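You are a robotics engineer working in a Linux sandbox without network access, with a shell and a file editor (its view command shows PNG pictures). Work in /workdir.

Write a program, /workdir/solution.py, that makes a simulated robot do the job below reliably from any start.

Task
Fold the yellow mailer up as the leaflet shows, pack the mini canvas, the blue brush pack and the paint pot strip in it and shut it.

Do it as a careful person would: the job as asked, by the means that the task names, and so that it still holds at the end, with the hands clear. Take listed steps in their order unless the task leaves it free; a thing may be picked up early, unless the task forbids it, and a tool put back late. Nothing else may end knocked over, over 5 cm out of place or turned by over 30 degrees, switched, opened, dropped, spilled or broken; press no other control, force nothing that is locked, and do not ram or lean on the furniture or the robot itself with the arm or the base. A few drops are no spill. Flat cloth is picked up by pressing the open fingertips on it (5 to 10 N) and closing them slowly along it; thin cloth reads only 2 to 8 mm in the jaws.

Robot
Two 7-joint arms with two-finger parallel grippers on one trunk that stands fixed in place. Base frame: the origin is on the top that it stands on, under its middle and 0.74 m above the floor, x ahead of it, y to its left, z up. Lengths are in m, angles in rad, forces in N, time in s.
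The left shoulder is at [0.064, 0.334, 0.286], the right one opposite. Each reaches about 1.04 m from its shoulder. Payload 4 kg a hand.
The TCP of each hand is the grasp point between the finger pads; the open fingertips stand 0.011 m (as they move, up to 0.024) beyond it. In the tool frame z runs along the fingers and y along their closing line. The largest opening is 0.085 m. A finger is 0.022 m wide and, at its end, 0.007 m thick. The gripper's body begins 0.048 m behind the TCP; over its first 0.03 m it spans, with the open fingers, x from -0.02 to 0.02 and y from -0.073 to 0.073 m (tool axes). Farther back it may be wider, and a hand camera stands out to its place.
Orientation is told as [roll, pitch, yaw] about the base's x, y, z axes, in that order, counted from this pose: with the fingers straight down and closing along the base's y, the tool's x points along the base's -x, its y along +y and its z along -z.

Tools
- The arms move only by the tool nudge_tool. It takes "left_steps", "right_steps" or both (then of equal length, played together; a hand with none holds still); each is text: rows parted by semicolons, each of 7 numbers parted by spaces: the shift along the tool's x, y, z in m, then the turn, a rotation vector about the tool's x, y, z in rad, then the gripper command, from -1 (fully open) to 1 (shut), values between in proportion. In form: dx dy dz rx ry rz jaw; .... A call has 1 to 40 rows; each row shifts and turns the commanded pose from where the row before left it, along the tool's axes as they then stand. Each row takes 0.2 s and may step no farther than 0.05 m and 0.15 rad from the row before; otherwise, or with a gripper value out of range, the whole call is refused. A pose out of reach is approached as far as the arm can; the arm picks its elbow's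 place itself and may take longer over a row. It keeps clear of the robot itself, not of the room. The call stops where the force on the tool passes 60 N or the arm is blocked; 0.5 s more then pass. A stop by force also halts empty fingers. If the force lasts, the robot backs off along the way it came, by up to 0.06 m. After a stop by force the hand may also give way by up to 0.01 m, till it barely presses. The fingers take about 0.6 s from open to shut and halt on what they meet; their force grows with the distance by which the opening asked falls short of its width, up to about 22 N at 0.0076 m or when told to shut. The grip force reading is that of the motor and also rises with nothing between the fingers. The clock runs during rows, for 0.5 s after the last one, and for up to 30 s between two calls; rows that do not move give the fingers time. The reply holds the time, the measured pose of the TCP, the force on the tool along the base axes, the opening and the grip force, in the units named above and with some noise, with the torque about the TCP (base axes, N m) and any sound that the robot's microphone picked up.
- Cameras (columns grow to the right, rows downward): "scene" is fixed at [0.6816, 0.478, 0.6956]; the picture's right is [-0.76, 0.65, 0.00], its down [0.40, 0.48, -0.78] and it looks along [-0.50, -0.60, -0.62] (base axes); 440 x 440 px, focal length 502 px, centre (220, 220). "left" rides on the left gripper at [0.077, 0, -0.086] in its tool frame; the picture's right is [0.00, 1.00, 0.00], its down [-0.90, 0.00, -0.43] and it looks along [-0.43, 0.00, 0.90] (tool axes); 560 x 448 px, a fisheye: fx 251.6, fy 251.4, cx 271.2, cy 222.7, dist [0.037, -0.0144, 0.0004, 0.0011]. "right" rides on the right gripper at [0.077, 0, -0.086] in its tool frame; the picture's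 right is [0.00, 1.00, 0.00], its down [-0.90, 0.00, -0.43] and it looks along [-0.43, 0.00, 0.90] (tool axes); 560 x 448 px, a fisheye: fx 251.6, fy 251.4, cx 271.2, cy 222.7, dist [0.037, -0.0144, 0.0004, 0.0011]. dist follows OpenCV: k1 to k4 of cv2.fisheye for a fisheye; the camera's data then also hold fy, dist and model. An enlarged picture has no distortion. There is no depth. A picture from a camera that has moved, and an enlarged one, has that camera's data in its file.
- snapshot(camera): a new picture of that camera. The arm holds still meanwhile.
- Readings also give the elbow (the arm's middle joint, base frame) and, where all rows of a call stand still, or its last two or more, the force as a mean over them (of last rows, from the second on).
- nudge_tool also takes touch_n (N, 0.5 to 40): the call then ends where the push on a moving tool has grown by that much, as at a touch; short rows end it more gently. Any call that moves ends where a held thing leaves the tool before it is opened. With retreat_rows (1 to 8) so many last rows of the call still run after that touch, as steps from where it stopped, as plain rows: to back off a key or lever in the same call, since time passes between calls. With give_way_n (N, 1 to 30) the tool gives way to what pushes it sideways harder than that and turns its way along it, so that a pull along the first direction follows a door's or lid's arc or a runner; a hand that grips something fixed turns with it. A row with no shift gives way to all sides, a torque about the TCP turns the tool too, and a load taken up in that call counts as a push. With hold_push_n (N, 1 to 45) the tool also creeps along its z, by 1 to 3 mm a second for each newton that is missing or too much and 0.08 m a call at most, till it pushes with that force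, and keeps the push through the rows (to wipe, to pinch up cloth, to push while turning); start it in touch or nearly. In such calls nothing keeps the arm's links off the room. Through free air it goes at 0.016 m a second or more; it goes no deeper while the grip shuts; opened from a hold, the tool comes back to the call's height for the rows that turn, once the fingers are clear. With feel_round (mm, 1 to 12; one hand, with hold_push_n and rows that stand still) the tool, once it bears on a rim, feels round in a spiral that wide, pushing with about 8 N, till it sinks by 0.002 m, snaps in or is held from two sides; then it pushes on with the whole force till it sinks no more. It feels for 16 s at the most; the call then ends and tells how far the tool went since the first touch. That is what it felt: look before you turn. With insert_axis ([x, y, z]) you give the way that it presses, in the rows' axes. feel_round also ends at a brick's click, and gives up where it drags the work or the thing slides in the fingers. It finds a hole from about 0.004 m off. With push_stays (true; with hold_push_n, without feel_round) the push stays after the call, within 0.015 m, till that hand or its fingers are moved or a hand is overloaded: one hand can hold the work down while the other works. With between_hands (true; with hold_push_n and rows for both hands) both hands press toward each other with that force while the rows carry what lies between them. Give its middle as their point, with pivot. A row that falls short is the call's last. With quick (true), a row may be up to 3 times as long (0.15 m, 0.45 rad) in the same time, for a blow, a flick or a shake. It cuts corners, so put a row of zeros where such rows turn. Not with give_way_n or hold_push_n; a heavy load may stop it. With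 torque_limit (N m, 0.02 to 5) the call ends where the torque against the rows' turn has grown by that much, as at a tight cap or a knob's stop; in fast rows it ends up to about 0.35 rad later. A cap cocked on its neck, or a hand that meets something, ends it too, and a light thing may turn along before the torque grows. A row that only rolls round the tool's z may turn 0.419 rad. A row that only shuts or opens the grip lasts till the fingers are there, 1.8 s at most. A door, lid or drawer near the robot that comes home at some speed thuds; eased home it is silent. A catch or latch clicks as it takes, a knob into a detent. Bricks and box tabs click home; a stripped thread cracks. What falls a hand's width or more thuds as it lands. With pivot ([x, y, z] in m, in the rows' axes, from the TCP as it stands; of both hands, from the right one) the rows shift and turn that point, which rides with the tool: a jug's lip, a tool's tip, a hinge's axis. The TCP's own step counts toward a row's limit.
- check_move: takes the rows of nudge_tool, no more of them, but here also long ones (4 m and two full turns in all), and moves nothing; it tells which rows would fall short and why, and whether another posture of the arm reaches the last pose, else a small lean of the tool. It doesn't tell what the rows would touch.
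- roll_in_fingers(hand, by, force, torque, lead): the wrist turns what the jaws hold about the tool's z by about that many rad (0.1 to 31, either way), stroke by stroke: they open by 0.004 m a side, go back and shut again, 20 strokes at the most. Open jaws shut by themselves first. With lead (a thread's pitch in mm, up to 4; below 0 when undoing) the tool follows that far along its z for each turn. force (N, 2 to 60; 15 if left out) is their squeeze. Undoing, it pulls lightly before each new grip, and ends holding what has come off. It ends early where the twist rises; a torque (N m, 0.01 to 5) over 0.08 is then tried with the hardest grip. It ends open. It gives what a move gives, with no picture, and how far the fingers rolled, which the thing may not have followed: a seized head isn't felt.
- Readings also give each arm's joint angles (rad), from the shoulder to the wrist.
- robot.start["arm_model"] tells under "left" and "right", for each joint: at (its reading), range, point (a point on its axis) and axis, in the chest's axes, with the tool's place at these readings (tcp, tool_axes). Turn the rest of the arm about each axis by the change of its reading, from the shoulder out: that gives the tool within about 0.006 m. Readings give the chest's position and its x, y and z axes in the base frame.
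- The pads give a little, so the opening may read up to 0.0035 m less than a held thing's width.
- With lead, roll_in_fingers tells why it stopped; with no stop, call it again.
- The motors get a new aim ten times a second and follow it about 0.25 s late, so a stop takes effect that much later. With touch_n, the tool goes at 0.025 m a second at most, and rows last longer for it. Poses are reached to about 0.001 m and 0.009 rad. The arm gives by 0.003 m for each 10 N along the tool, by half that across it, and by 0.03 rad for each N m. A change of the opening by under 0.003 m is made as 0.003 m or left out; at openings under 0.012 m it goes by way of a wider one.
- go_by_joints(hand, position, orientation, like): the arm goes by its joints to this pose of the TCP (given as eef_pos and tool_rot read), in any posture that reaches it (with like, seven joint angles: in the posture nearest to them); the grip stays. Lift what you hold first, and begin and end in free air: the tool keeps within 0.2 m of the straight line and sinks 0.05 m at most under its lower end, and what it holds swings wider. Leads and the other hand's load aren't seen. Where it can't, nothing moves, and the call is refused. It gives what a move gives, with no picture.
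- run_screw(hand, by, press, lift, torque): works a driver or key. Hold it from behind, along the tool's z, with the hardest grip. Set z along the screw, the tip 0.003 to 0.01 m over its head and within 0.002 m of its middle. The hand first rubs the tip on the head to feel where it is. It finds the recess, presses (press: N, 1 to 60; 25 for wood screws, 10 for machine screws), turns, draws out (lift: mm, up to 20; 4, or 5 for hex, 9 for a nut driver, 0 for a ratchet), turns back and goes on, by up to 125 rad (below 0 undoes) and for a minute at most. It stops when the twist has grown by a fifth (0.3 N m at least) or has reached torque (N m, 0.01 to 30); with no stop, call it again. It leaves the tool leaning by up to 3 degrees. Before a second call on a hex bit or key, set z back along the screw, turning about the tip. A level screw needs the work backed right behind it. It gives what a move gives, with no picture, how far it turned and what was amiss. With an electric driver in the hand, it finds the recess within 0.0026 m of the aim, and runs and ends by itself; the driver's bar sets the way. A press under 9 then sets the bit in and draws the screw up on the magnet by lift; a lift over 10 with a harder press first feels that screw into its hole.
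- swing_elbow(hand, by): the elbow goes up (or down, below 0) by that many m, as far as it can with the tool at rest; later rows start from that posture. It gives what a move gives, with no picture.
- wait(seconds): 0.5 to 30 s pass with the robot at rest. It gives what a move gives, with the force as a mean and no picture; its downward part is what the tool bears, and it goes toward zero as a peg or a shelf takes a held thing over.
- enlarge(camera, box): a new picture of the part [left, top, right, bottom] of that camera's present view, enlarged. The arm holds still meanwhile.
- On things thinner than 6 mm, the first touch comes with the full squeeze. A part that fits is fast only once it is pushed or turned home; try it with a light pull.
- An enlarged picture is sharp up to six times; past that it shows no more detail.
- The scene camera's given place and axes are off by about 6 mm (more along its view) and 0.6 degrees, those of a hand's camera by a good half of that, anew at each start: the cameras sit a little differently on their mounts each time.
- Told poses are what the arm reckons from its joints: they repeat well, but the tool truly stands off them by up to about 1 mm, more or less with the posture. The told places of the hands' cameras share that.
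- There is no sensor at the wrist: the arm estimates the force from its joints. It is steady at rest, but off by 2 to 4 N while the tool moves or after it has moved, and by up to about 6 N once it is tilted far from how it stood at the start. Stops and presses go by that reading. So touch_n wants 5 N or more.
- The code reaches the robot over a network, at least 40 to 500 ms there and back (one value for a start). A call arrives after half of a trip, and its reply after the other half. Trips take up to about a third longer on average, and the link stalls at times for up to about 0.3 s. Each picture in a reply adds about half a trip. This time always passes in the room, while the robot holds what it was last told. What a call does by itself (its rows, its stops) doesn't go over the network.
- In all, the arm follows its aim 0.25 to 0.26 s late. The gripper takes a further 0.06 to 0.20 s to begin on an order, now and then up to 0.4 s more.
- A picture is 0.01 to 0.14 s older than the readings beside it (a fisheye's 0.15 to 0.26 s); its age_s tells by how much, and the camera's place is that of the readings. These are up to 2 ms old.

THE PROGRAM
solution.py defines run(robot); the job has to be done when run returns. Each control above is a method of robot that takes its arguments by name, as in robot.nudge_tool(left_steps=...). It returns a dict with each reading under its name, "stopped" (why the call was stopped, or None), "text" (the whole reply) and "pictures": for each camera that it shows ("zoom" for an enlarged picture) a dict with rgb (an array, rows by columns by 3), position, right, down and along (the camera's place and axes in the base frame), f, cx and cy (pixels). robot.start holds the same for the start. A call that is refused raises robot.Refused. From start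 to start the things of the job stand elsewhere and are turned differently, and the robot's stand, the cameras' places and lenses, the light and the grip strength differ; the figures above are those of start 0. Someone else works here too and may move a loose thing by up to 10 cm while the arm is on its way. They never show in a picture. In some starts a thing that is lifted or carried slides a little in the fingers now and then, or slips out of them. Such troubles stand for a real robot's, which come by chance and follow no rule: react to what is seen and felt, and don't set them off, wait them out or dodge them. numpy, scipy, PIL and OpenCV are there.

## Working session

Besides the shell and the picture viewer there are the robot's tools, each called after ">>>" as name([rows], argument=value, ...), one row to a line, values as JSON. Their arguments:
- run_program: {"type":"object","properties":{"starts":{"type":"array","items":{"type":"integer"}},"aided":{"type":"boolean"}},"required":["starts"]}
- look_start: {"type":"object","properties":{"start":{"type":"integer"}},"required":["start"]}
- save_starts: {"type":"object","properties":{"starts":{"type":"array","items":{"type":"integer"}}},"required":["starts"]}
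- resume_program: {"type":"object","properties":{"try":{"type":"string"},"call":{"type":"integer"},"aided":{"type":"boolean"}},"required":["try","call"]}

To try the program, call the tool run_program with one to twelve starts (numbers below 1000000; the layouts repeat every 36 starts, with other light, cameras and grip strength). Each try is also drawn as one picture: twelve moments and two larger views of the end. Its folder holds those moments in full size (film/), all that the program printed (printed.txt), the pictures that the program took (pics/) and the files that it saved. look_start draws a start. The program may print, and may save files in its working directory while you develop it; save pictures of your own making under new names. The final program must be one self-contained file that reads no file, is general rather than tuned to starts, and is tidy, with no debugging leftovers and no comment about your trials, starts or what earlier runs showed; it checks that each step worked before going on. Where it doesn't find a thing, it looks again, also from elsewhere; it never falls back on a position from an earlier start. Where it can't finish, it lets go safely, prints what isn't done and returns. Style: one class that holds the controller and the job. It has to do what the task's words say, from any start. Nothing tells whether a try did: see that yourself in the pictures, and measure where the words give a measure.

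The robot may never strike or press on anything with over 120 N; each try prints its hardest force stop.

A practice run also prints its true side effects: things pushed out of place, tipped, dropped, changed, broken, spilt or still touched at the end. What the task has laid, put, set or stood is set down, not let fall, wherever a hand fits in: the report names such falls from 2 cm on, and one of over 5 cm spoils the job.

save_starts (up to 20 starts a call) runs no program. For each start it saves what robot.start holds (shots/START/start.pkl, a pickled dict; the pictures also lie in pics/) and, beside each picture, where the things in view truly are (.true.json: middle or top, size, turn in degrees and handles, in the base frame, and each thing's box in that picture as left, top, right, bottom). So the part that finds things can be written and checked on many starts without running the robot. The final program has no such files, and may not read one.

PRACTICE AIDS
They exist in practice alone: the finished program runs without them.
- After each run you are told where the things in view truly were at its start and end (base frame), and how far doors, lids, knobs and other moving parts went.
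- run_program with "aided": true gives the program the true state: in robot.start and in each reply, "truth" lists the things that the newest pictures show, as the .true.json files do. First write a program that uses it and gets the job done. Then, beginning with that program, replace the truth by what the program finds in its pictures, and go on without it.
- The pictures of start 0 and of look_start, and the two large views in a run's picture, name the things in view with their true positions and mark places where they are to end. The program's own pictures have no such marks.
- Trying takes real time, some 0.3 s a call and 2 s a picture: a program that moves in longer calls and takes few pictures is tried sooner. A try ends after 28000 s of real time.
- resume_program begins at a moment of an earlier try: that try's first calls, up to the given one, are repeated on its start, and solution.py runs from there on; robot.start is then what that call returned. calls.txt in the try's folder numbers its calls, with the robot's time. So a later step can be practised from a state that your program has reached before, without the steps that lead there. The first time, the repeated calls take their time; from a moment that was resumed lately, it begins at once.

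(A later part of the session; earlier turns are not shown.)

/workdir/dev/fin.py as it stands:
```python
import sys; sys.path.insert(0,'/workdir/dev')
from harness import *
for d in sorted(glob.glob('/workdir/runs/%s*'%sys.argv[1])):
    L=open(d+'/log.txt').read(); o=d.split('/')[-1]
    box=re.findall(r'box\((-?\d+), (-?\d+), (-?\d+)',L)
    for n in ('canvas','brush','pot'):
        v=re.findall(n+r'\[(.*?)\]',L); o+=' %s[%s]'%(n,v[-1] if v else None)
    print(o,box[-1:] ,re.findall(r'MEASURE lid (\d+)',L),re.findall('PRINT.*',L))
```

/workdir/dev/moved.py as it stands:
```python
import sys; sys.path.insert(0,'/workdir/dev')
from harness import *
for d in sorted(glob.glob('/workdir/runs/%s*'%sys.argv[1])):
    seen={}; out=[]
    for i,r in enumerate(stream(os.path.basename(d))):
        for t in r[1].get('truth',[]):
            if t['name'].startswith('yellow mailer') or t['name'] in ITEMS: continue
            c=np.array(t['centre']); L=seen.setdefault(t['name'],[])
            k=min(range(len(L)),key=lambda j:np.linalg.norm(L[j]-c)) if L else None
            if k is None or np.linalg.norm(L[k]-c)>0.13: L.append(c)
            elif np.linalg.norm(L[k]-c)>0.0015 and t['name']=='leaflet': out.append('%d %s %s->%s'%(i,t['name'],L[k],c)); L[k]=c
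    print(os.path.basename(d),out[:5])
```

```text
truly, at the end (base frame, m): leaflet middle [0.424, -0.718, 0.133], turned -93.0 degrees; yellow mailer right wall top middle [0.295, -0.14, 0.076], turned to 91.2 degrees (shut 90.0, open 0.0); yellow mailer left wall top middle [0.295, -0.34, 0.077], turned to 89.3 degrees (shut 90.0, open 0.0); yellow mailer right outer wall middle [0.295, -0.136, 0.039], turned to 89.6 degrees (shut 90.0, open 0.0); yellow mailer left outer wall middle [0.295, -0.343, 0.039], turned to 89.6 degrees (shut 90.0, open 0.0); yellow mailer right lid wing middle [0.294, -0.151, 0.046], turned to 96.1 degrees (shut 90.0, open 0.0); yellow mailer right inner wall middle [0.295, -0.143, 0.039], turned to 88.3 degrees (shut 90.0, open 0.0); yellow mailer left lid wing middle [0.293, -0.329, 0.046], turned to 96.4 degrees (shut 90.0, open 0.0); yellow mailer left inner wall middle [0.295, -0.336, 0.04], turned to 90.1 degrees (shut 90.0, open 0.0); yellow mailer lid middle [0.294, -0.24, 0.074], turned to 91.2 degrees (shut 90.0, open 0.0); yellow mailer front wall middle [0.359, -0.24, 0.039], turned to 89.4 degrees (shut 90.0, open 0.0); yellow mailer tuck flap middle [0.356, -0.24, 0.038], turned to 88.5 degrees (shut 90.0, open 0.0); canvas ledge middle [0.094, -0.635, 0.011], turned -180.0 degrees; yellow mailer back wall middle [0.231, -0.24, 0.039], turned to 90.9 degrees (shut 90.0, open 0.0)
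truly, parts that move: yellow mailer lid turns from 90 (shut) to 0 (open) degrees: -0 at the start, -53.8 to 91.2 on the way, 91.2 at the end; yellow mailer tuck flap turns from 90 (shut) to 0 (open) degrees: -0 at the start, -0.8 to 111.3 on the way, 88.5 at the end; yellow mailer right lid wing turns from 90 (shut) to 0 (open) degrees: 0 at the start, 0 to 167.5 on the way, 96.1 at the end; yellow mailer back wall turns from 90 (shut) to 0 (open) degrees: -0 at the start, -0.1 to 90.9 on the way, 90.9 at the end; yellow mailer right back ear turns from 90 (shut) to 0 (open) degrees: 0 at the start, 0 to 163.8 on the way, 89.6 at the end; yellow mailer left lid wing turns from 90 (shut) to 0 (open) degrees: 0 at the start, 0 to 168.1 on the way, 96.4 at the end; yellow mailer left back ear turns from 90 (shut) to 0 (open) degrees: 0 at the start, 0 to 164.6 on the way, 89.6 at the end; yellow mailer right outer wall turns from 90 (shut) to 0 (open) degrees: -0 at the start, -0 to 90.3 on the way, 89.6 at the end

start 229: the program ran to its end; ended at 1089 s after 607 calls; force stops 0; side effects: none; picture: runs/069_start229/film.png
truly, at the start (base frame, m): yellow mailer middle [0.205, 0.135, 0.002], turned -58.0 degrees; mini canvas middle [0.241, -0.249, 0.008], turned 165.0 degrees; yellow mailer inside top [0.209, 0.137, 0.003], turned -58.0 degrees; blue brush pack middle [0.041, 0.644, 0.008], turned 139.0 degrees; paint pot strip middle [0.122, -0.157, 0.009], turned -125.0 degrees; leaflet middle [0.403, 0.598, 0.133], turned -96.0 degrees; yellow mailer right back ear middle [0.359, 0.079, 0.002], turned to 0.0 degrees (shut 90.0, open 0.0); yellow mailer right lid wing middle [0.44, 0.14, 0.002], turned to 0.0 degrees (shut 90.0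, open 0.0); yellow mailer right outer wall middle [0.28, 0.015, 0.002], turned to -0.0 degrees (shut 90.0, open 0.0); yellow mailer right wall top middle [0.302, -0.019, 0.002], turned to 0.0 degrees (shut 90.0, open 0.0); yellow mailer tuck flap middle [0.458, 0.293, 0.002], turned to -0.0 degrees (shut 90.0, open 0.0); yellow mailer right inner wall middle [0.323, -0.054, 0.002], turned to 0.0 degrees (shut 90.0, open 0.0); yellow mailer back wall middle [0.292, 0.189, 0.002], turned to -0.0 degrees (shut 90.0, open 0.0); yellow mailer lid middle [0.376, 0.242, 0.002], turned to -0.0 degrees (shut 90.0, open 0.0); yellow mailer left lid wing middle [0.312, 0.344, 0.002], turned to 0.0 degrees (shut 90.0, open 0.0); yellow mailer right front ear middle [0.189, -0.028, 0.002], turned to -0.0 degrees (shut 90.0, open 0.0)
truly, at the end (base frame, m): yellow mailer right wall top middle [0.287, -0.142, 0.077], turned to 90.8 degrees (shut 90.0, open 0.0); yellow mailer left wall top middle [0.291, -0.342, 0.077], turned to 89.9 degrees (shut 90.0, open 0.0); leaflet middle [0.463, -0.77, 0.133], turned -90.0 degrees; yellow mailer right outer wall middle [0.287, -0.139, 0.039], turned to 89.6 degrees (shut 90.0, open 0.0); yellow mailer left outer wall middle [0.291, -0.346, 0.039], turned to 89.6 degrees (shut 90.0, open 0.0); yellow mailer right lid wing middle [0.286, -0.153, 0.046], turned to 96.7 degrees (shut 90.0, open 0.0); yellow mailer right inner wall middle [0.287, -0.146, 0.039], turned to 88.6 degrees (shut 90.0, open 0.0); yellow mailer left lid wing middle [0.29, -0.33, 0.046], turned to 97.7 degrees (shut 90.0, open 0.0); yellow mailer left inner wall middle [0.291, -0.338, 0.04], turned to 89.6 degrees (shut 90.0, open 0.0); yellow mailer lid middle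 [0.289, -0.242, 0.074], turned to 91.1 degrees (shut 90.0, open 0.0); yellow mailer front wall middle [0.353, -0.241, 0.039], turned to 89.3 degrees (shut 90.0, open 0.0); canvas ledge middle [0.144, -0.685, 0.011], turned -180.0 degrees; yellow mailer back wall middle [0.226, -0.243, 0.039], turned to 91.0 degrees (shut 90.0, open 0.0); easel head rail middle [0.144, -0.76, 0.007], turned 0.0 degrees
truly, parts that move: yellow mailer right back ear turns from 90 (shut) to 0 (open) degrees: 0 at the start, 0 to 164.7 on the way, 89.6 at the end; yellow mailer right lid wing turns from 90 (shut) to 0 (open) degrees: 0 at the start, 0 to 168.7 on the way, 96.7 at the end; yellow mailer right outer wall turns from 90 (shut) to 0 (open) degrees: -0 at the start, -0 to 90.5 on the way, 89.6 at the end; yellow mailer right wall top turns from 90 (shut) to 0 (open) degrees: 0 at the start, -0.1 to 91.3 on the way, 90.8 at the end; yellow mailer tuck flap turns from 90 (shut) to 0 (open) degrees: -0 at the start, -0.7 to 112.1 on the way, 88.5 at the end; yellow mailer right inner wall turns from 90 (shut) to 0 (open) degrees: 0 at the start, 0 to 109.8 on the way, 88.6 at the end; yellow mailer back wall turns from 90 (shut) to 0 (open) degrees: -0 at the start, -0 to 91 on the way, 91 at the end; yellow mailer lid turns from 90 (shut) to 0 (open) degrees: -0 at the start, -53.8 to 91.2 on the way, 91.1 at the end

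start 230: the program ran to its end; ended at 1322 s after 671 calls; force stops 0; side effects: none; picture: runs/069_start230/film.png
truly, at the start (base frame, m): yellow mailer middle [0.24, -0.033, 0.002], turned -65.0 degrees; mini canvas middle [0.186, -0.299, 0.008], turned 80.0 degrees; yellow mailer inside top [0.243, -0.031, 0.003], turned -65.0 degrees; blue brush pack middle [0.17, 0.425, 0.008], turned 23.0 degrees; paint pot strip middle [0.027, -0.161, 0.009], turned 86.0 degrees; yellow mailer left lid wing middle [0.371, 0.162, 0.002], turned to 0.0 degrees (shut 90.0, open 0.0); yellow mailer tuck flap middle [0.509, 0.095, 0.002], turned to -0.0 degrees (shut 90.0, open 0.0); yellow mailer lid middle [0.422, 0.053, 0.002], turned to -0.0 degrees (shut 90.0, open 0.0); yellow mailer left back ear middle [0.275, 0.127, 0.002], turned to 0.0 degrees (shut 90.0, open 0.0); yellow mailer right inner wall middle [0.335, -0.234, 0.002], turned to 0.0 degrees (shut 90.0, open 0.0); yellow mailer back wall middle [0.332, 0.011, 0.002], turned to -0.0 degrees (shut 90.0, open 0.0); yellow mailer right wall top middle [0.317, -0.197, 0.002], turned to 0.0 degrees (shut 90.0, open 0.0); yellow mailer right lid wing middle [0.473, -0.055, 0.002], turned to 0.0 degrees (shut 90.0, open 0.0); yellow mailer right back ear middle [0.385, -0.106, 0.002], turned to 0.0 degrees (shut 90.0, open 0.0); yellow mailer right outer wall middle [0.3, -0.16, 0.002], turned to -0.0 degrees (shut 90.0, open 0.0); yellow mailer left outer wall middle [0.179, 0.095, 0.002], turned to -0.0 degrees (shut 90.0, open 0.0)
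truly, at the end (base frame, m): yellow mailer middle [0.293, -0.239, 0.002], turned 91.0 degrees; yellow mailer left wall top middle [0.296, -0.339, 0.076], turned to 91.8 degrees (shut 90.0, open 0.0); yellow mailer right wall top middle [0.291, -0.139, 0.077], turned to 90.1 degrees (shut 90.0, open 0.0); yellow mailer left outer wall middle [0.296, -0.343, 0.039], turned to 89.6 degrees (shut 90.0, open 0.0); yellow mailer right outer wall middle [0.291, -0.136, 0.039], turned to 89.6 degrees (shut 90.0, open 0.0); yellow mailer left inner wall middle [0.296, -0.336, 0.039], turned to 87.6 degrees (shut 90.0, open 0.0); yellow mailer left lid wing middle [0.294, -0.327, 0.046], turned to 99.4 degrees (shut 90.0, open 0.0); yellow mailer right lid wing middle [0.29, -0.151, 0.046], turned to 97.5 degrees (shut 90.0, open 0.0); yellow mailer right inner wall middle [0.291, -0.143, 0.04], turned to 89.3 degrees (shut 90.0, open 0.0); yellow mailer lid middle [0.293, -0.239, 0.074], turned to 91.2 degrees (shut 90.0, open 0.0); yellow mailer front wall middle [0.358, -0.238, 0.039], turned to 89.4 degrees (shut 90.0, open 0.0); leaflet middle [0.463, -0.87, 0.133], turned -90.0 degrees; yellow mailer back wall middle [0.23, -0.241, 0.039], turned to 90.9 degrees (shut 90.0, open 0.0)
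truly, parts that move: yellow mailer left lid wing turns from 90 (shut) to 0 (open) degrees: 0 at the start, 0 to 172 on the way, 99.4 at the end; yellow mailer tuck flap turns from 90 (shut) to 0 (open) degrees: -0 at the start, -0.7 to 111.1 on the way, 88.5 at the end; yellow mailer lid turns from 90 (shut) to 0 (open) degrees: -0 at the start, -53.4 to 91.2 on the way, 91.2 at the end; yellow mailer left back ear turns from 90 (shut) to 0 (open) degrees: 0 at the start, 0 to 163.9 on the way, 89.6 at the end; yellow mailer right inner wall turns from 90 (shut) to 0 (open) degrees: 0 at the start, 0 to 109.2 on the way, 89.3 at the end; yellow mailer back wall turns from 90 (shut) to 0 (open) degrees: -0 at the start, -0.4 to 90.9 on the way, 90.9 at the end; yellow mailer right wall top turns from 90 (shut) to 0 (open) degrees: 0 at the start, 0 to 90.8 on the way, 90.1 at the end; yellow mailer right lid wing turns from 90 (shut) to 0 (open) degrees: 0 at the start, 0 to 169.2 on the way, 97.5 at the end

start 231: the program ran to its end; ended at 1012 s after 548 calls; force stops 0; side effects: none; picture: runs/069_start231/film.png
truly, at the start (base frame, m): yellow mailer middle [0.202, 0.144, 0.002], turned -83.0 degrees; mini canvas middle [0.257, -0.2, 0.008], turned -127.0 degrees; yellow mailer inside top [0.206, 0.145, 0.003], turned -83.0 degrees; blue brush pack middle [0.241, 0.53, 0.008], turned -34.0 degrees; paint pot strip middle [0.096, -0.164, 0.009], turned -74.0 degrees; leaflet middle [0.469, 0.588, 0.133], turned -91.0 degrees; yellow mailer right lid wing middle [0.417, 0.051, 0.002], turned to 0.0 degrees (shut 90.0, open 0.0); yellow mailer right back ear middle [0.318, 0.029, 0.002], turned to 0.0 degrees (shut 90.0, open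 0.0); yellow mailer lid middle [0.402, 0.17, 0.002], turned to -0.0 degrees (shut 90.0, open 0.0); yellow mailer back wall middle [0.303, 0.157, 0.002], turned to -0.0 degrees (shut 90.0, open 0.0); yellow mailer right outer wall middle [0.22, 0.004, 0.002], turned to -0.0 degrees (shut 90.0, open 0.0); yellow mailer right wall top middle [0.225, -0.036, 0.002], turned to 0.0 degrees (shut 90.0, open 0.0); yellow mailer left lid wing middle [0.387, 0.289, 0.002], turned to 0.0 degrees (shut 90.0, open 0.0); yellow mailer tuck flap middle [0.497, 0.182, 0.002], turned to -0.0 degrees (shut 90.0, open 0.0); yellow mailer right inner wall middle [0.23, -0.076, 0.002], turned to 0.0 degrees (shut 90.0, open 0.0); yellow mailer left back ear middle [0.285, 0.285, 0.002], turned to 0.0 degrees (shut 90.0, open 0.0)
truly, at the end (base frame, m): yellow mailer right wall top middle [0.298, -0.141, 0.076], turned to 91.8 degrees (shut 90.0, open 0.0); yellow mailer left wall top middle [0.298, -0.341, 0.077], turned to 89.8 degrees (shut 90.0, open 0.0); leaflet middle [0.463, -0.77, 0.133], turned -90.0 degrees; yellow mailer right outer wall middle [0.298, -0.137, 0.039], turned to 89.7 degrees (shut 90.0, open 0.0); yellow mailer left outer wall middle [0.298, -0.344, 0.039], turned to 89.6 degrees (shut 90.0, open 0.0); yellow mailer right lid wing middle [0.297, -0.152, 0.046], turned to 97.2 degrees (shut 90.0, open 0.0); yellow mailer right inner wall middle [0.298, -0.145, 0.039], turned to 87.6 degrees (shut 90.0, open 0.0); yellow mailer left lid wing middle [0.297, -0.33, 0.046], turned to 96.4 degrees (shut 90.0, open 0.0); yellow mailer left inner wall middle [0.298, -0.337, 0.04], turned to 89.7 degrees (shut 90.0, open 0.0); yellow mailer lid middle [0.298, -0.241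, 0.074], turned to 91.2 degrees (shut 90.0, open 0.0); yellow mailer front wall middle [0.362, -0.241, 0.039], turned to 89.4 degrees (shut 90.0, open 0.0); yellow mailer tuck flap middle [0.359, -0.241, 0.038], turned to 88.5 degrees (shut 90.0, open 0.0); canvas ledge middle [0.144, -0.685, 0.011], turned -180.0 degrees; yellow mailer back wall middle [0.234, -0.241, 0.039], turned to 90.9 degrees (shut 90.0, open 0.0); easel head rail middle [0.144, -0.76, 0.007], turned 0.0 degrees
truly, parts that move: yellow mailer right lid wing turns from 90 (shut) to 0 (open) degrees: 0 at the start, 0 to 169.4 on the way, 97.2 at the end; yellow mailer right back ear turns from 90 (shut) to 0 (open) degrees: 0 at the start, 0 to 164.2 on the way, 89.6 at the end; yellow mailer lid turns from 90 (shut) to 0 (open) degrees: -0 at the start, -54.4 to 91.2 on the way, 91.2 at the end; yellow mailer back wall turns from 90 (shut) to 0 (open) degrees: -0 at the start, -0.3 to 90.9 on the way, 90.9 at the end; yellow mailer right outer wall turns from 90 (shut) to 0 (open) degrees: -0 at the start, -0 to 90.4 on the way, 89.7 at the end; yellow mailer right wall top turns from 90 (shut) to 0 (open) degrees: 0 at the start, 0 to 92.9 on the way, 91.8 at the end; yellow mailer left lid wing turns from 90 (shut) to 0 (open) degrees: 0 at the start, 0 to 168.3 on the way, 96.4 at the end; yellow mailer tuck flap turns from 90 (shut) to 0 (open) degrees: -0 at the start, -0 to 111.3 on the way, 88.5 at the end

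start 233: the program ran to its end; ended at 1235 s after 608 calls; force stops 0; side effects: none; picture: runs/069_start233/film.png
truly, at the start (base frame, m): yellow mailer middle [0.233, 0.075, 0.002], turned -102.0 degrees; mini canvas middle [0.311, -0.285, 0.008], turned -124.0 degrees; yellow mailer inside top [0.237, 0.075, 0.003], turned -102.0 degrees; blue brush pack middle [0.171, 0.428, 0.008], turned -88.0 degrees; paint pot strip middle [0.04, -0.167, 0.009], turned -41.0 degrees; leaflet middle [0.5, 0.453, 0.133], turned -92.0 degrees; yellow mailer right lid wing middle [0.406, -0.083, 0.002], turned to 0.0 degrees (shut 90.0, open 0.0); yellow mailer right back ear middle [0.305, -0.071, 0.002], turned to 0.0 degrees (shut 90.0, open 0.0); yellow mailer lid middle [0.43, 0.035, 0.002], turned to -0.0 degrees (shut 90.0, open 0.0); yellow mailer tuck flap middle [0.525, 0.016, 0.002], turned to -0.0 degrees (shut 90.0, open 0.0); yellow mailer left lid wing middle [0.455, 0.153, 0.002], turned to 0.0 degrees (shut 90.0, open 0.0); yellow mailer left inner wall middle [0.278, 0.293, 0.002], turned to 0.0 degrees (shut 90.0, open 0.0); yellow mailer left back ear middle [0.357, 0.181, 0.002], turned to 0.0 degrees (shut 90.0, open 0.0); yellow mailer back wall middle [0.333, 0.055, 0.002], turned to -0.0 degrees (shut 90.0, open 0.0); yellow mailer left wall top middle [0.269, 0.253, 0.002], turned to 0.0 degrees (shut 90.0, open 0.0); yellow mailer right outer wall middle [0.205, -0.063, 0.002], turned to -0.0 degrees (shut 90.0, open 0.0)
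truly, at the end (base frame, m): yellow mailer middle [0.296, -0.242, 0.002], turned 89.0 degrees; yellow mailer left wall top middle [0.295, -0.342, 0.077], turned to 89.1 degrees (shut 90.0, open 0.0); yellow mailer right wall top middle [0.297, -0.142, 0.077], turned to 90.7 degrees (shut 90.0, open 0.0); yellow mailer left outer wall middle [0.295, -0.345, 0.039], turned to 89.6 degrees (shut 90.0, open 0.0); yellow mailer right outer wall middle [0.297, -0.138, 0.039], turned to 89.6 degrees (shut 90.0, open 0.0); yellow mailer left inner wall middle [0.295, -0.338, 0.04], turned to 90.4 degrees (shut 90.0, open 0.0); yellow mailer left lid wing middle [0.293, -0.33, 0.046], turned to 98.5 degrees (shut 90.0, open 0.0); yellow mailer right lid wing middle [0.295, -0.153, 0.046], turned to 97.3 degrees (shut 90.0, open 0.0); yellow mailer right inner wall middle [0.297, -0.145, 0.039], turned to 88.8 degrees (shut 90.0, open 0.0); yellow mailer lid middle [0.295, -0.242, 0.074], turned to 91.2 degrees (shut 90.0, open 0.0); yellow mailer front wall middle [0.36, -0.243, 0.039], turned to 89.4 degrees (shut 90.0, open 0.0); yellow mailer tuck flap middle [0.357, -0.242, 0.038], turned to 88.5 degrees (shut 90.0, open 0.0); leaflet middle [0.463, -0.87, 0.133], turned -90.0 degrees; yellow mailer back wall middle [0.232, -0.241, 0.039], turned to 90.9 degrees (shut 90.0, open 0.0)
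truly, parts that move: yellow mailer right lid wing turns from 90 (shut) to 0 (open) degrees: 0 at the start, 0 to 168.9 on the way, 97.3 at the end; yellow mailer right back ear turns from 90 (shut) to 0 (open) degrees: 0 at the start, 0 to 165.3 on the way, 89.6 at the end; yellow mailer lid turns from 90 (shut) to 0 (open) degrees: -0 at the start, -54.9 to 91.2 on the way, 91.2 at the end; yellow mailer tuck flap turns from 90 (shut) to 0 (open) degrees: -0 at the start, -0.4 to 111.5 on the way, 88.5 at the end; yellow mailer left lid wing turns from 90 (shut) to 0 (open) degrees: 0 at the start, 0 to 171.3 on the way, 98.5 at the end; yellow mailer left inner wall turns from 90 (shut) to 0 (open) degrees: 0 at the start, 0 to 124.7 on the way, 90.4 at the end; yellow mailer left back ear turns from 90 (shut) to 0 (open) degrees: 0 at the start, 0 to 165.2 on the way, 89.6 at the end; yellow mailer back wall turns from 90 (shut) to 0 (open) degrees: -0 at the start, -0.2 to 90.9 on the way, 90.9 at the end

start 237: the program ran to its end; ended at 1218 s after 570 calls; force stops 0; side effects: none; picture: runs/069_start237/film.png
truly, at the start (base frame, m): yellow mailer middle [0.143, 0.145, 0.002], turned -83.0 degrees; mini canvas middle [0.242, -0.201, 0.008], turned -85.0 degrees; yellow mailer inside top [0.147, 0.145, 0.003], turned -83.0 degrees; blue brush pack middle [0.037, 0.636, 0.008], turned 31.0 degrees; paint pot strip middle [0.027, -0.145, 0.009], turned 134.0 degrees; leaflet middle [0.411, 0.619, 0.133], turned -100.0 degrees; yellow mailer tuck flap middle [0.439, 0.18, 0.002], turned to -0.0 degrees (shut 90.0, open 0.0); yellow mailer right lid wing middle [0.358, 0.049, 0.002], turned to 0.0 degrees (shut 90.0, open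 0.0); yellow mailer lid middle [0.343, 0.169, 0.002], turned to -0.0 degrees (shut 90.0, open 0.0); yellow mailer right back ear middle [0.258, 0.029, 0.002], turned to 0.0 degrees (shut 90.0, open 0.0); yellow mailer left lid wing middle [0.329, 0.288, 0.002], turned to 0.0 degrees (shut 90.0, open 0.0); yellow mailer back wall middle [0.244, 0.157, 0.002], turned to -0.0 degrees (shut 90.0, open 0.0); yellow mailer left back ear middle [0.228, 0.285, 0.002], turned to 0.0 degrees (shut 90.0, open 0.0); yellow mailer left inner wall middle [0.117, 0.365, 0.002], turned to 0.0 degrees (shut 90.0, open 0.0); yellow mailer right outer wall middle [0.16, 0.005, 0.002], turned to -0.0 degrees (shut 90.0, open 0.0); yellow mailer right wall top middle [0.165, -0.036, 0.002], turned to 0.0 degrees (shut 90.0, open 0.0)
truly, at the end (base frame, m): leaflet middle [0.413, -0.72, 0.133], turned -90.0 degrees; yellow mailer right wall top middle [0.299, -0.142, 0.077], turned to 90.2 degrees (shut 90.0, open 0.0); yellow mailer left wall top middle [0.297, -0.342, 0.077], turned to 90.1 degrees (shut 90.0, open 0.0); yellow mailer right outer wall middle [0.299, -0.139, 0.039], turned to 89.6 degrees (shut 90.0, open 0.0); yellow mailer right lid wing middle [0.297, -0.154, 0.046], turned to 97.0 degrees (shut 90.0, open 0.0); yellow mailer right inner wall middle [0.299, -0.146, 0.04], turned to 89.3 degrees (shut 90.0, open 0.0); yellow mailer left outer wall middle [0.297, -0.346, 0.039], turned to 89.6 degrees (shut 90.0, open 0.0); yellow mailer left inner wall middle [0.297, -0.339, 0.04], turned to 89.4 degrees (shut 90.0, open 0.0); yellow mailer left lid wing middle [0.296, -0.33, 0.046], turned to 98.4 degrees (shut 90.0, open 0.0); yellow mailer lid middle [0.298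, -0.242, 0.074], turned to 91.2 degrees (shut 90.0, open 0.0); yellow mailer front wall middle [0.362, -0.243, 0.039], turned to 89.4 degrees (shut 90.0, open 0.0); yellow mailer back wall middle [0.234, -0.242, 0.039], turned to 90.9 degrees (shut 90.0, open 0.0); canvas ledge middle [0.094, -0.635, 0.011], turned 180.0 degrees
truly, parts that move: yellow mailer tuck flap turns from 90 (shut) to 0 (open) degrees: -0 at the start, -0.6 to 111.4 on the way, 88.5 at the end; yellow mailer right lid wing turns from 90 (shut) to 0 (open) degrees: 0 at the start, 0 to 168.1 on the way, 97 at the end; yellow mailer lid turns from 90 (shut) to 0 (open) degrees: -0 at the start, -54.4 to 91.2 on the way, 91.2 at the end; yellow mailer right back ear turns from 90 (shut) to 0 (open) degrees: 0 at the start, 0 to 164 on the way, 89.6 at the end; yellow mailer left lid wing turns from 90 (shut) to 0 (open) degrees: 0 at the start, 0 to 170.4 on the way, 98.4 at the end; yellow mailer back wall turns from 90 (shut) to 0 (open) degrees: -0 at the start, -0.2 to 90.9 on the way, 90.9 at the end; yellow mailer left back ear turns from 90 (shut) to 0 (open) degrees: 0 at the start, 0 to 164.5 on the way, 89.6 at the end; yellow mailer left inner wall turns from 90 (shut) to 0 (open) degrees: 0 at the start, 0 to 110.2 on the way, 89.4 at the end

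start 240: the program ran to its end; ended at 967 s after 527 calls; force stops 0; side effects: none; picture: runs/069_start240/film.png
truly, at the start (base frame, m): yellow mailer middle [0.192, -0.088, 0.002], turned 67.0 degrees; mini canvas middle [-0.003, 0.204, 0.008], turned -159.0 degrees; yellow mailer inside top [0.188, -0.086, 0.003], turned 67.0 degrees; blue brush pack middle [0.301, -0.429, 0.008], turned -155.0 degrees; paint pot strip middle [0.248, 0.214, 0.009], turned 128.0 degrees; yellow mailer left front ear middle [0.234, -0.246, 0.002], turned to -0.0 degrees (shut 90.0, open 0.0); yellow mailer front wall middle [0.285, -0.127, 0.002], turned to 0.0 degrees (shut 90.0, open 0.0); yellow mailer right front ear middle [0.335, -0.008, 0.002], turned to -0.0 degrees (shut 90.0, open 0.0); yellow mailer right inner wall middle [0.279, 0.117, 0.002], turned to 0.0 degrees (shut 90.0, open 0.0); yellow mailer right wall top middle [0.263, 0.08, 0.002], turned to 0.0 degrees (shut 90.0, open 0.0); yellow mailer right outer wall middle [0.247, 0.042, 0.002], turned to -0.0 degrees (shut 90.0, open 0.0); yellow mailer left outer wall middle [0.137, -0.218, 0.002], turned to -0.0 degrees (shut 90.0, open 0.0); yellow mailer left wall top middle [0.121, -0.255, 0.002], turned to 0.0 degrees (shut 90.0, open 0.0); yellow mailer left inner wall middle [0.105, -0.292, 0.002], turned to 0.0 degrees (shut 90.0, open 0.0)
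truly, at the end (base frame, m): yellow mailer right wall top middle [0.291, -0.142, 0.077], turned to 90.8 degrees (shut 90.0, open 0.0); yellow mailer left wall top middle [0.293, -0.343, 0.077], turned to 90.2 degrees (shut 90.0, open 0.0); yellow mailer left front ear middle [0.328, -0.342, 0.038], turned to 89.6 degrees (shut 90.0, open 0.0); yellow mailer right outer wall middle [0.291, -0.139, 0.039], turned to 89.6 degrees (shut 90.0, open 0.0); yellow mailer left outer wall middle [0.293, -0.346, 0.039], turned to 89.6 degrees (shut 90.0, open 0.0); yellow mailer left lid wing middle [0.292, -0.331, 0.046], turned to 96.8 degrees (shut 90.0, open 0.0); yellow mailer right inner wall middle [0.291, -0.146, 0.039], turned to 88.7 degrees (shut 90.0, open 0.0); yellow mailer right lid wing middle [0.29, -0.155, 0.046], turned to 99.4 degrees (shut 90.0, open 0.0); yellow mailer left inner wall middle [0.293, -0.339, 0.04], turned to 89.2 degrees (shut 90.0, open 0.0); yellow mailer lid middle [0.292, -0.243, 0.074], turned to 91.1 degrees (shut 90.0, open 0.0); yellow mailer front wall middle [0.356, -0.242, 0.039], turned to 89.3 degrees (shut 90.0, open 0.0); yellow mailer tuck flap middle [0.353, -0.242, 0.038], turned to 88.5 degrees (shut 90.0, open 0.0); yellow mailer back wall middle [0.229, -0.243, 0.039], turned to 91.0 degrees (shut 90.0, open 0.0)
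truly, parts that move: yellow mailer left front ear turns from 90 (shut) to 0 (open) degrees: -0 at the start, -27.9 to 155.7 on the way, 89.6 at the end; yellow mailer front wall turns from 90 (shut) to 0 (open) degrees: 0 at the start, 0 to 147 on the way, 89.3 at the end; yellow mailer right front ear turns from 90 (shut) to 0 (open) degrees: -0 at the start, -27.9 to 156.2 on the way, 89.7 at the end; yellow mailer right inner wall turns from 90 (shut) to 0 (open) degrees: 0 at the start, -0.1 to 110 on the way, 88.7 at the end; yellow mailer right wall top turns from 90 (shut) to 0 (open) degrees: 0 at the start, -0.1 to 92 on the way, 90.8 at the end; yellow mailer right outer wall turns from 90 (shut) to 0 (open) degrees: -0 at the start, -0 to 90.4 on the way, 89.6 at the end; yellow mailer left outer wall turns from 90 (shut) to 0 (open) degrees: -0 at the start, -0 to 90.4 on the way, 89.6 at the end; yellow mailer left wall top turns from 90 (shut) to 0 (open) degrees: 0 at the start, 0 to 91.6 on the way, 90.2 at the end
```

```bash
cd /workdir; bash dev/s.sh 069 30 | grep -v -e "CHOSE" -e real -e "overbend.*left the tool" | cut -c1-150; python dev/moved.py 069 | grep -v "\[\]"; python dev/fin.py 069; grep -m1 -H "leant" runs/069*/log.txt | cut -c1-220; grep -h "MEASURE tuck" runs/069*/log.txt | cut -c1-120
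```

```text
== /workdir/runs/069_start209
321 RuntimeError: no hand reaches there
323 PRINT Not done: packing the three things, shutting it (no hand reaches there).
323 DONE
== /workdir/runs/069_start210
54 FIND blue brush pack 1.18 [ 326. -494.   76.] [ 2. 11.  0.]
94 FIND blue brush pack 1.19 [ 326. -494.   76.] [ 2. 11.  0.]
291 FIT approach<roll_side<lock_side 151 [ 4.1 -0.1  0.5] rwt -3/2
373 FIT put_in<pack 257 [2.9 0.7 0.1]
407 FIT approach<hold_tuck<shut 597 [3.9 1.1 0.6]
413 FIT approach<fold_wing<shut 452 [ 4.8  0.8 -0.4]
422 FIT measure<measure<shut 429 [ 4.6 -0.7  0.5]
487 DONE
== /workdir/runs/069_start213
342 FIT slide<bring<pack 348 [ 0.6 -0.  -0.3] tf 0/38
357 FIT put_in<pack 262 [-1.4 -0.4  0.1] tf 0/38
361 FIT put_in<pack 354 [-1.4 -0.3  0.2] tf 0/38
379 FIT put_in<pack 275 [-1.7 -0.4  0.6] tf 0/34
383 FIT put_in<pack 195 [-1.8 -0.4  0.5] tf 0/34
416 FIT put_in<pack 408 [-0.3  0.6  0.7] tf 0/32
420 FIT put_in<pack 280 [-1.7 -0.4  0.6] tf 0/32
432 FIT approach<hold_tuck<shut 511 [1.  0.7 0.2] tf 1/32
456 FIT approach<hold_tuck<shut 584 [ 0.9  0.5 -0.4] tf 3/15
487 992 approach<tuck_in R tip[-11 137 281] e[-1 -15 0] F[1 0 1] w54.8 STOP stopped in row 4 (right hand): the arm was blocked (arm near the robot's b
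487 PRINT Trying the fold again: the right hand was stopped in row 4 (right hand): the arm was blocked (arm near the robot's body); the commanded pose
491 MEASURE lid -27 true -29.0 [0, 20576, 28265, 33305, 34601, 33540, 31280, 28028, 24554, 21222, 18054, 17649, 17628, 17735]
496 1001 approach<tuck_in R tip[-9 151 275] e[1 1 33] F[1 1 2] w54.8 ["right hand out of reach, approached as far as the arm can: row 3 (row 3: the ar
496 PRINT Trying the fold again: the right hand fell short.
500 MEASURE lid -27 true -29.0 [0, 21254, 28372, 32674, 33436, 31960, 29748, 26349, 22796, 19417, 16232, 16078, 16054, 16160]
506 1010 approach<tuck_in R tip[-10 151 277] e[0 0 35] F[1 0 2] w54.8 ["right hand out of reach, approached as far as the arm can: row 2 (row 2: the a
506 PRINT Trying the fold again: the right hand fell short.
510 MEASURE lid -27 true -29.0 [0, 20986, 28086, 32511, 33197, 31821, 29656, 26333, 22817, 19468, 16333, 16159, 16131, 16237]
515 1018 approach<tuck_in R tip[-11 151 278] e[-1 1 35] F[0 0 0] w54.8 ["right hand out of reach, approached as far as the arm can: row 2 (row 2: the 
515 PRINT Trying the fold again: the right hand fell short.
519 MEASURE lid -27 true -29.0 [0, 20813, 27875, 32147, 32846, 31450, 29310, 26000, 22466, 19158, 16012, 15848, 15838, 15931]
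519 RuntimeError: the fold lid does not stay
523 PRINT Not done: shutting it (the fold lid does not stay).
523 DONE
== /workdir/runs/069_start220
389 760 pick<pack R tip[-154 -240 39] e[-5 -4 27] F[0 2 4] w85.0 STOP stopped in row 3 (right hand): the force on the tool changed by as much as was a
431 835 approach<retrieve R tip[-100 -8 150] e[0 0 61] F[0 0 1] w70.5 ['right hand out of reach, approached as far as the arm can: row 3 (row 3: joint
431 RuntimeError: the right hand fell short
434 PRINT Not done: packing the three things, shutting it (the right hand fell short).
434 DONE
== /workdir/runs/069_start221
28 FIND paint pot strip 1.03 [  49. -165.  221.] [  7. -12.   8.]
215 FIT measure<measure<fold_tray 295 [ 1.3 -0.5  0.5] fw 88/5 rfe -10/0 lfe -11/0
215 MEASURE front 4 true 4.9 [17279, 560, 0, 2298, 5529, 9046, 12628, 16214, 17595, 17525, 17228, 16912, 16528, 16736]
551 FIT measure<measure<shut 279 [1.  1.4 0.2] rlw 120/97
551 MEASURE ('wing', 1) 120 true 97.3 [459, 1333, 1119, 889, 885, 1311, 1567, 1612, 1506, 1223, 822, 435, 248, 0]
555 FIT approach<hold_rim<shut 251 [-0.3  0.3  0.1] rlw 120/97
565 FIT measure<measure<shut 255 [-0.2 -0.1 -0.3] rlw 116/97
571 FIT approach<tuck_in<shut 237 [-0.3 -0.  -0. ] rlw 116/97
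582 FIT measure<measure<shut 184 [-0.6  0.2  0.9] rlw 116/97
592 FIT measure<measure<shut 516 [1.6 0.9 0.3] rlw 116/97
592 DONE
== /workdir/runs/069_start222
258 FIT measure<measure<fold_tray 320 [ 0.7  0.3 -0.4] low 46/0 lwt 3/-1 liw 12/32
258 FIT measure<measure<fold_tray 390 [ 0.3  0.9 -0.6] lbe 86/90 lwt 10/-1 liw 19/32
258 MEASURE ('outer', -1) 1 true 0.1 [9586, 614, 0, 3870, 7331, 9026, 9690, 9914, 10223, 10580, 10945, 10911, 10696, 10606]
262 FIT approach<lift_edge<bend_side 323 [ 1.3  0.3 -0.4] lwt 9/-1 liw 19/32
272 FIT measure<measure<fold_tray 348 [1.3 0.  0.6] lwt 11/1 liw 23/33
278 FIT approach<hold_floor<fold_tray 516 [0.7 0.3 0.4] lwt 11/1 liw 23/33
284 FIT approach<fold_front_ear<fold_tray 279 [ 1.1 -0.5 -0.5] lwt 11/1 liw 23/33
296 FIT measure<measure<fold_tray 349 [ 0.7 -0.3 -0.4] lwt 10/1 liw 23/33
301 FIT approach<lift_edge<bend_side 296 [ 0.6 -1.1 -0.5] lwt 10/1 liw 23/33
311 FIT measure<measure<fold_tray 282 [-1.4 -2.  -0.1] lwt 10/1 liw 22/33
319 FIT approach<hold_floor<fold_tray 492 [ 0.5 -1.1  0.2] lwt 8/1 liw 21/32
325 FIT approach<raise_back_wall<fold_tray 267 [-0.5 -0.8  0.4] lwt 8/1 liw 21/32
331 FIT pull<raise_back_wall<fold_tray 142 [ 0.2 -1.2 -0.2] lwt 8/1 liw 21/32
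335 FIT pull<raise_back_wall<fold_tray 179 [ 3.5 -0.  -0.4] lwt 8/1 liw 21/32
542 DONE
== /workdir/runs/069_start229
434 791 put_in<pack L tip[393 -20 327] e[123 -10 41] F[1 0 1] w0.0 STOP stopped in row 36 (left hand): the held thing left the tool; the commanded pos
607 DONE
== /workdir/runs/069_start230
241 FIT measure<measure<fold_tray 460 [-0.6  0.9  0.5] rbe 86/89 lfe 87/91 low 43/46 liw 19/8
447 898 put_in<pack L tip[268 -9 206] e[-2 1 41] F[-1 -1 1] w0.0 STOP stopped in row 40 (left hand): the held thing left the tool; the commanded pose 
502 993 put_in<pack L tip[24 -9 88] e[9 -7 -3] F[-1 -1 -1] w0.0 STOP stopped in row 7 (left hand): the held thing left the tool; the commanded pose is
671 DONE
== /workdir/runs/069_start231
548 DONE
== /workdir/runs/069_start233
300 FIT measure<measure<fold_tray 389 [1.9 0.6 0.6] lbe 85/90 lwt 11/1 liw 9/16
308 FIT approach<hold_floor<fold_tray 576 [1.6 0.5 0.5] lwt 9/1 liw 4/16
314 FIT approach<raise_back_wall<fold_tray 371 [1.7 1.  0.5] lbe 87/90 lwt 10/1 liw 4/16
320 FIT pull<raise_back_wall<fold_tray 156 [ 1.8 -1.   0.8] lbe 87/90 lwt 11/1 liw 5/16
324 FIT pull<raise_back_wall<fold_tray 150 [ 1.6 -0.7  0.9] lbe 87/90 lwt 15/1 liw 10/16
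331 FIT approach<roll_side<lock_side 359 [1.2 0.2 0.1] lbe 87/90 lwt 12/1 liw 8/16
405 824 pick<pack R tip[-247 -234 33] e[2 0 18] F[1 1 0] w84.8 STOP stopped in row 3 (right hand): the force on the tool changed by as much as was ask
447 FIT put_in<pack 255 [ 2.9 -0.4  0.2]
608 DONE
== /workdir/runs/069_start237
570 DONE
== /workdir/runs/069_start240
527 DONE
069_start222 ['389 leaflet [ 0.413 -0.72   0.133]->[ 0.424 -0.718  0.133]']
069_start209 canvas[16 223 8 10 0] brush[155 -568 8 -159 0] pot[172 319 9 88 0] [('301', '-239', '90')] [] ['PRINT Not done: packing the three things, shutting it (no hand reaches there).']
069_start210 canvas[297 -237 11 -180 0] brush[297 -237 27 -89 0] pot[297 -237 44 -89 0] [('295', '-240', '91')] ['91', '92'] []
069_start213 canvas[281 -245 11 -167 0] brush[285 -234 27 98 0] pot[282 -249 44 103 0] [('281', '-248', '103')] [] ["PRINT Trying the fold again: the right hand was stopped in row 4 (right hand): the arm was blocked (arm near the robot's body); the commanded pose is now the measured one.", 'PRINT Trying the fold again: the right hand fell short.', 'PRINT Trying the fold again: the right hand fell short.', 'PRINT Trying the fold again: the right hand fell short.', 'PRINT Not done: shutting it (the fold lid does not stay).']
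069_start220 canvas[304 -240 8 -1 0] brush[212 650 8 -137 0] pot[467 320 9 76 1] [('195', '-194', '85')] [] ['PRINT Not done: packing the three things, shutting it (the right hand fell short).']
069_start221 canvas[297 -239 11 1 0] brush[294 -241 27 -90 0] pot[298 -240 44 -90 0] [('293', '-242', '90')] ['90', '91'] []
069_start222 canvas[298 -239 11 0 0] brush[297 -235 27 90 0] pot[298 -242 44 90 0] [('295', '-240', '90')] ['90', '91'] []
069_start229 canvas[294 -240 11 -179 0] brush[291 -240 27 -89 0] pot[290 -240 44 90 0] [('289', '-242', '91')] ['91', '86'] []
069_start230 canvas[298 -239 11 -178 0] brush[296 -238 27 -89 0] pot[297 -240 44 -89 0] [('293', '-239', '91')] ['89', '88'] []
069_start231 canvas[302 -241 11 0 0] brush[300 -239 27 -90 0] pot[302 -237 44 -90 0] [('298', '-241', '90')] ['90', '89'] []
069_start233 canvas[296 -239 11 0 0] brush[298 -238 27 -90 0] pot[296 -238 44 -90 0] [('296', '-242', '89')] ['90', '89'] []
069_start237 canvas[303 -240 11 0 0] brush[299 -239 27 -90 0] pot[300 -239 44 90 0] [('298', '-242', '90')] ['91', '86'] []
069_start240 canvas[293 -239 11 179 0] brush[291 -241 27 -90 0] pot[294 -239 44 -90 0] [('292', '-243', '90')] ['91', '92'] []
runs/069_start213/log.txt:326 691 unwind<hover go_by_joints left [1. 1. -0.5 0.4 -2.8 -1.7 1.9] -> [1.1 1. 0.2 0.4 -0.1 1.7 -1.1] ['the right wrist leant on something, up to 9 N'] tf=41 box(355, -359, 88, 1)
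MEASURE tuck 57 true 56.0 [0, 11774, 10704, 9185, 7226, 4657, 917, 144, 834, 1010, 919, 678, 279, 39]
MEASURE tuck 58 true 56.7 [0, 5392, 5482, 5394, 5079, 3952, 1330, 59, 881, 1675, 1958, 1830, 1637, 1595]
MEASURE tuck 58 true 56.4 [16, 8966, 8848, 8567, 7794, 5530, 2365, 0, 772, 1314, 1840, 2383, 2791, 2935]
MEASURE tuck 52 true 55.9 [107, 9393, 8800, 7854, 6471, 4294, 966, 0, 527, 829, 960, 975, 970, 1109]
MEASURE tuck 55 true 55.8 [0, 7777, 7562, 7427, 6222, 4062, 868, 214, 1052, 1516, 1780, 1831, 1873, 2057]
MEASURE tuck 57 true 55.2 [0, 9999, 9622, 9128, 7269, 4610, 866, 165, 933, 1354, 1529, 1750, 2063, 2534]
MEASURE tuck 56 true 56.2 [0, 7863, 7928, 8009, 7261, 5159, 1882, 125, 731, 1072, 1201, 1129, 1023, 1004]
MEASURE tuck 59 true 55.9 [0, 8164, 7984, 7839, 6531, 4374, 1160, 46, 647, 1089, 1393, 1569, 1630, 1587]
MEASURE tuck 59 true 56.5 [0, 9721, 9530, 8537, 7156, 4978, 1725, 49, 594, 888, 1016, 976, 944, 1023]
MEASURE tuck 56 true 56.3 [0, 11945, 11099, 9759, 8027, 5558, 2158, 531, 1688, 1890, 1906, 1767, 1512, 1324]
```

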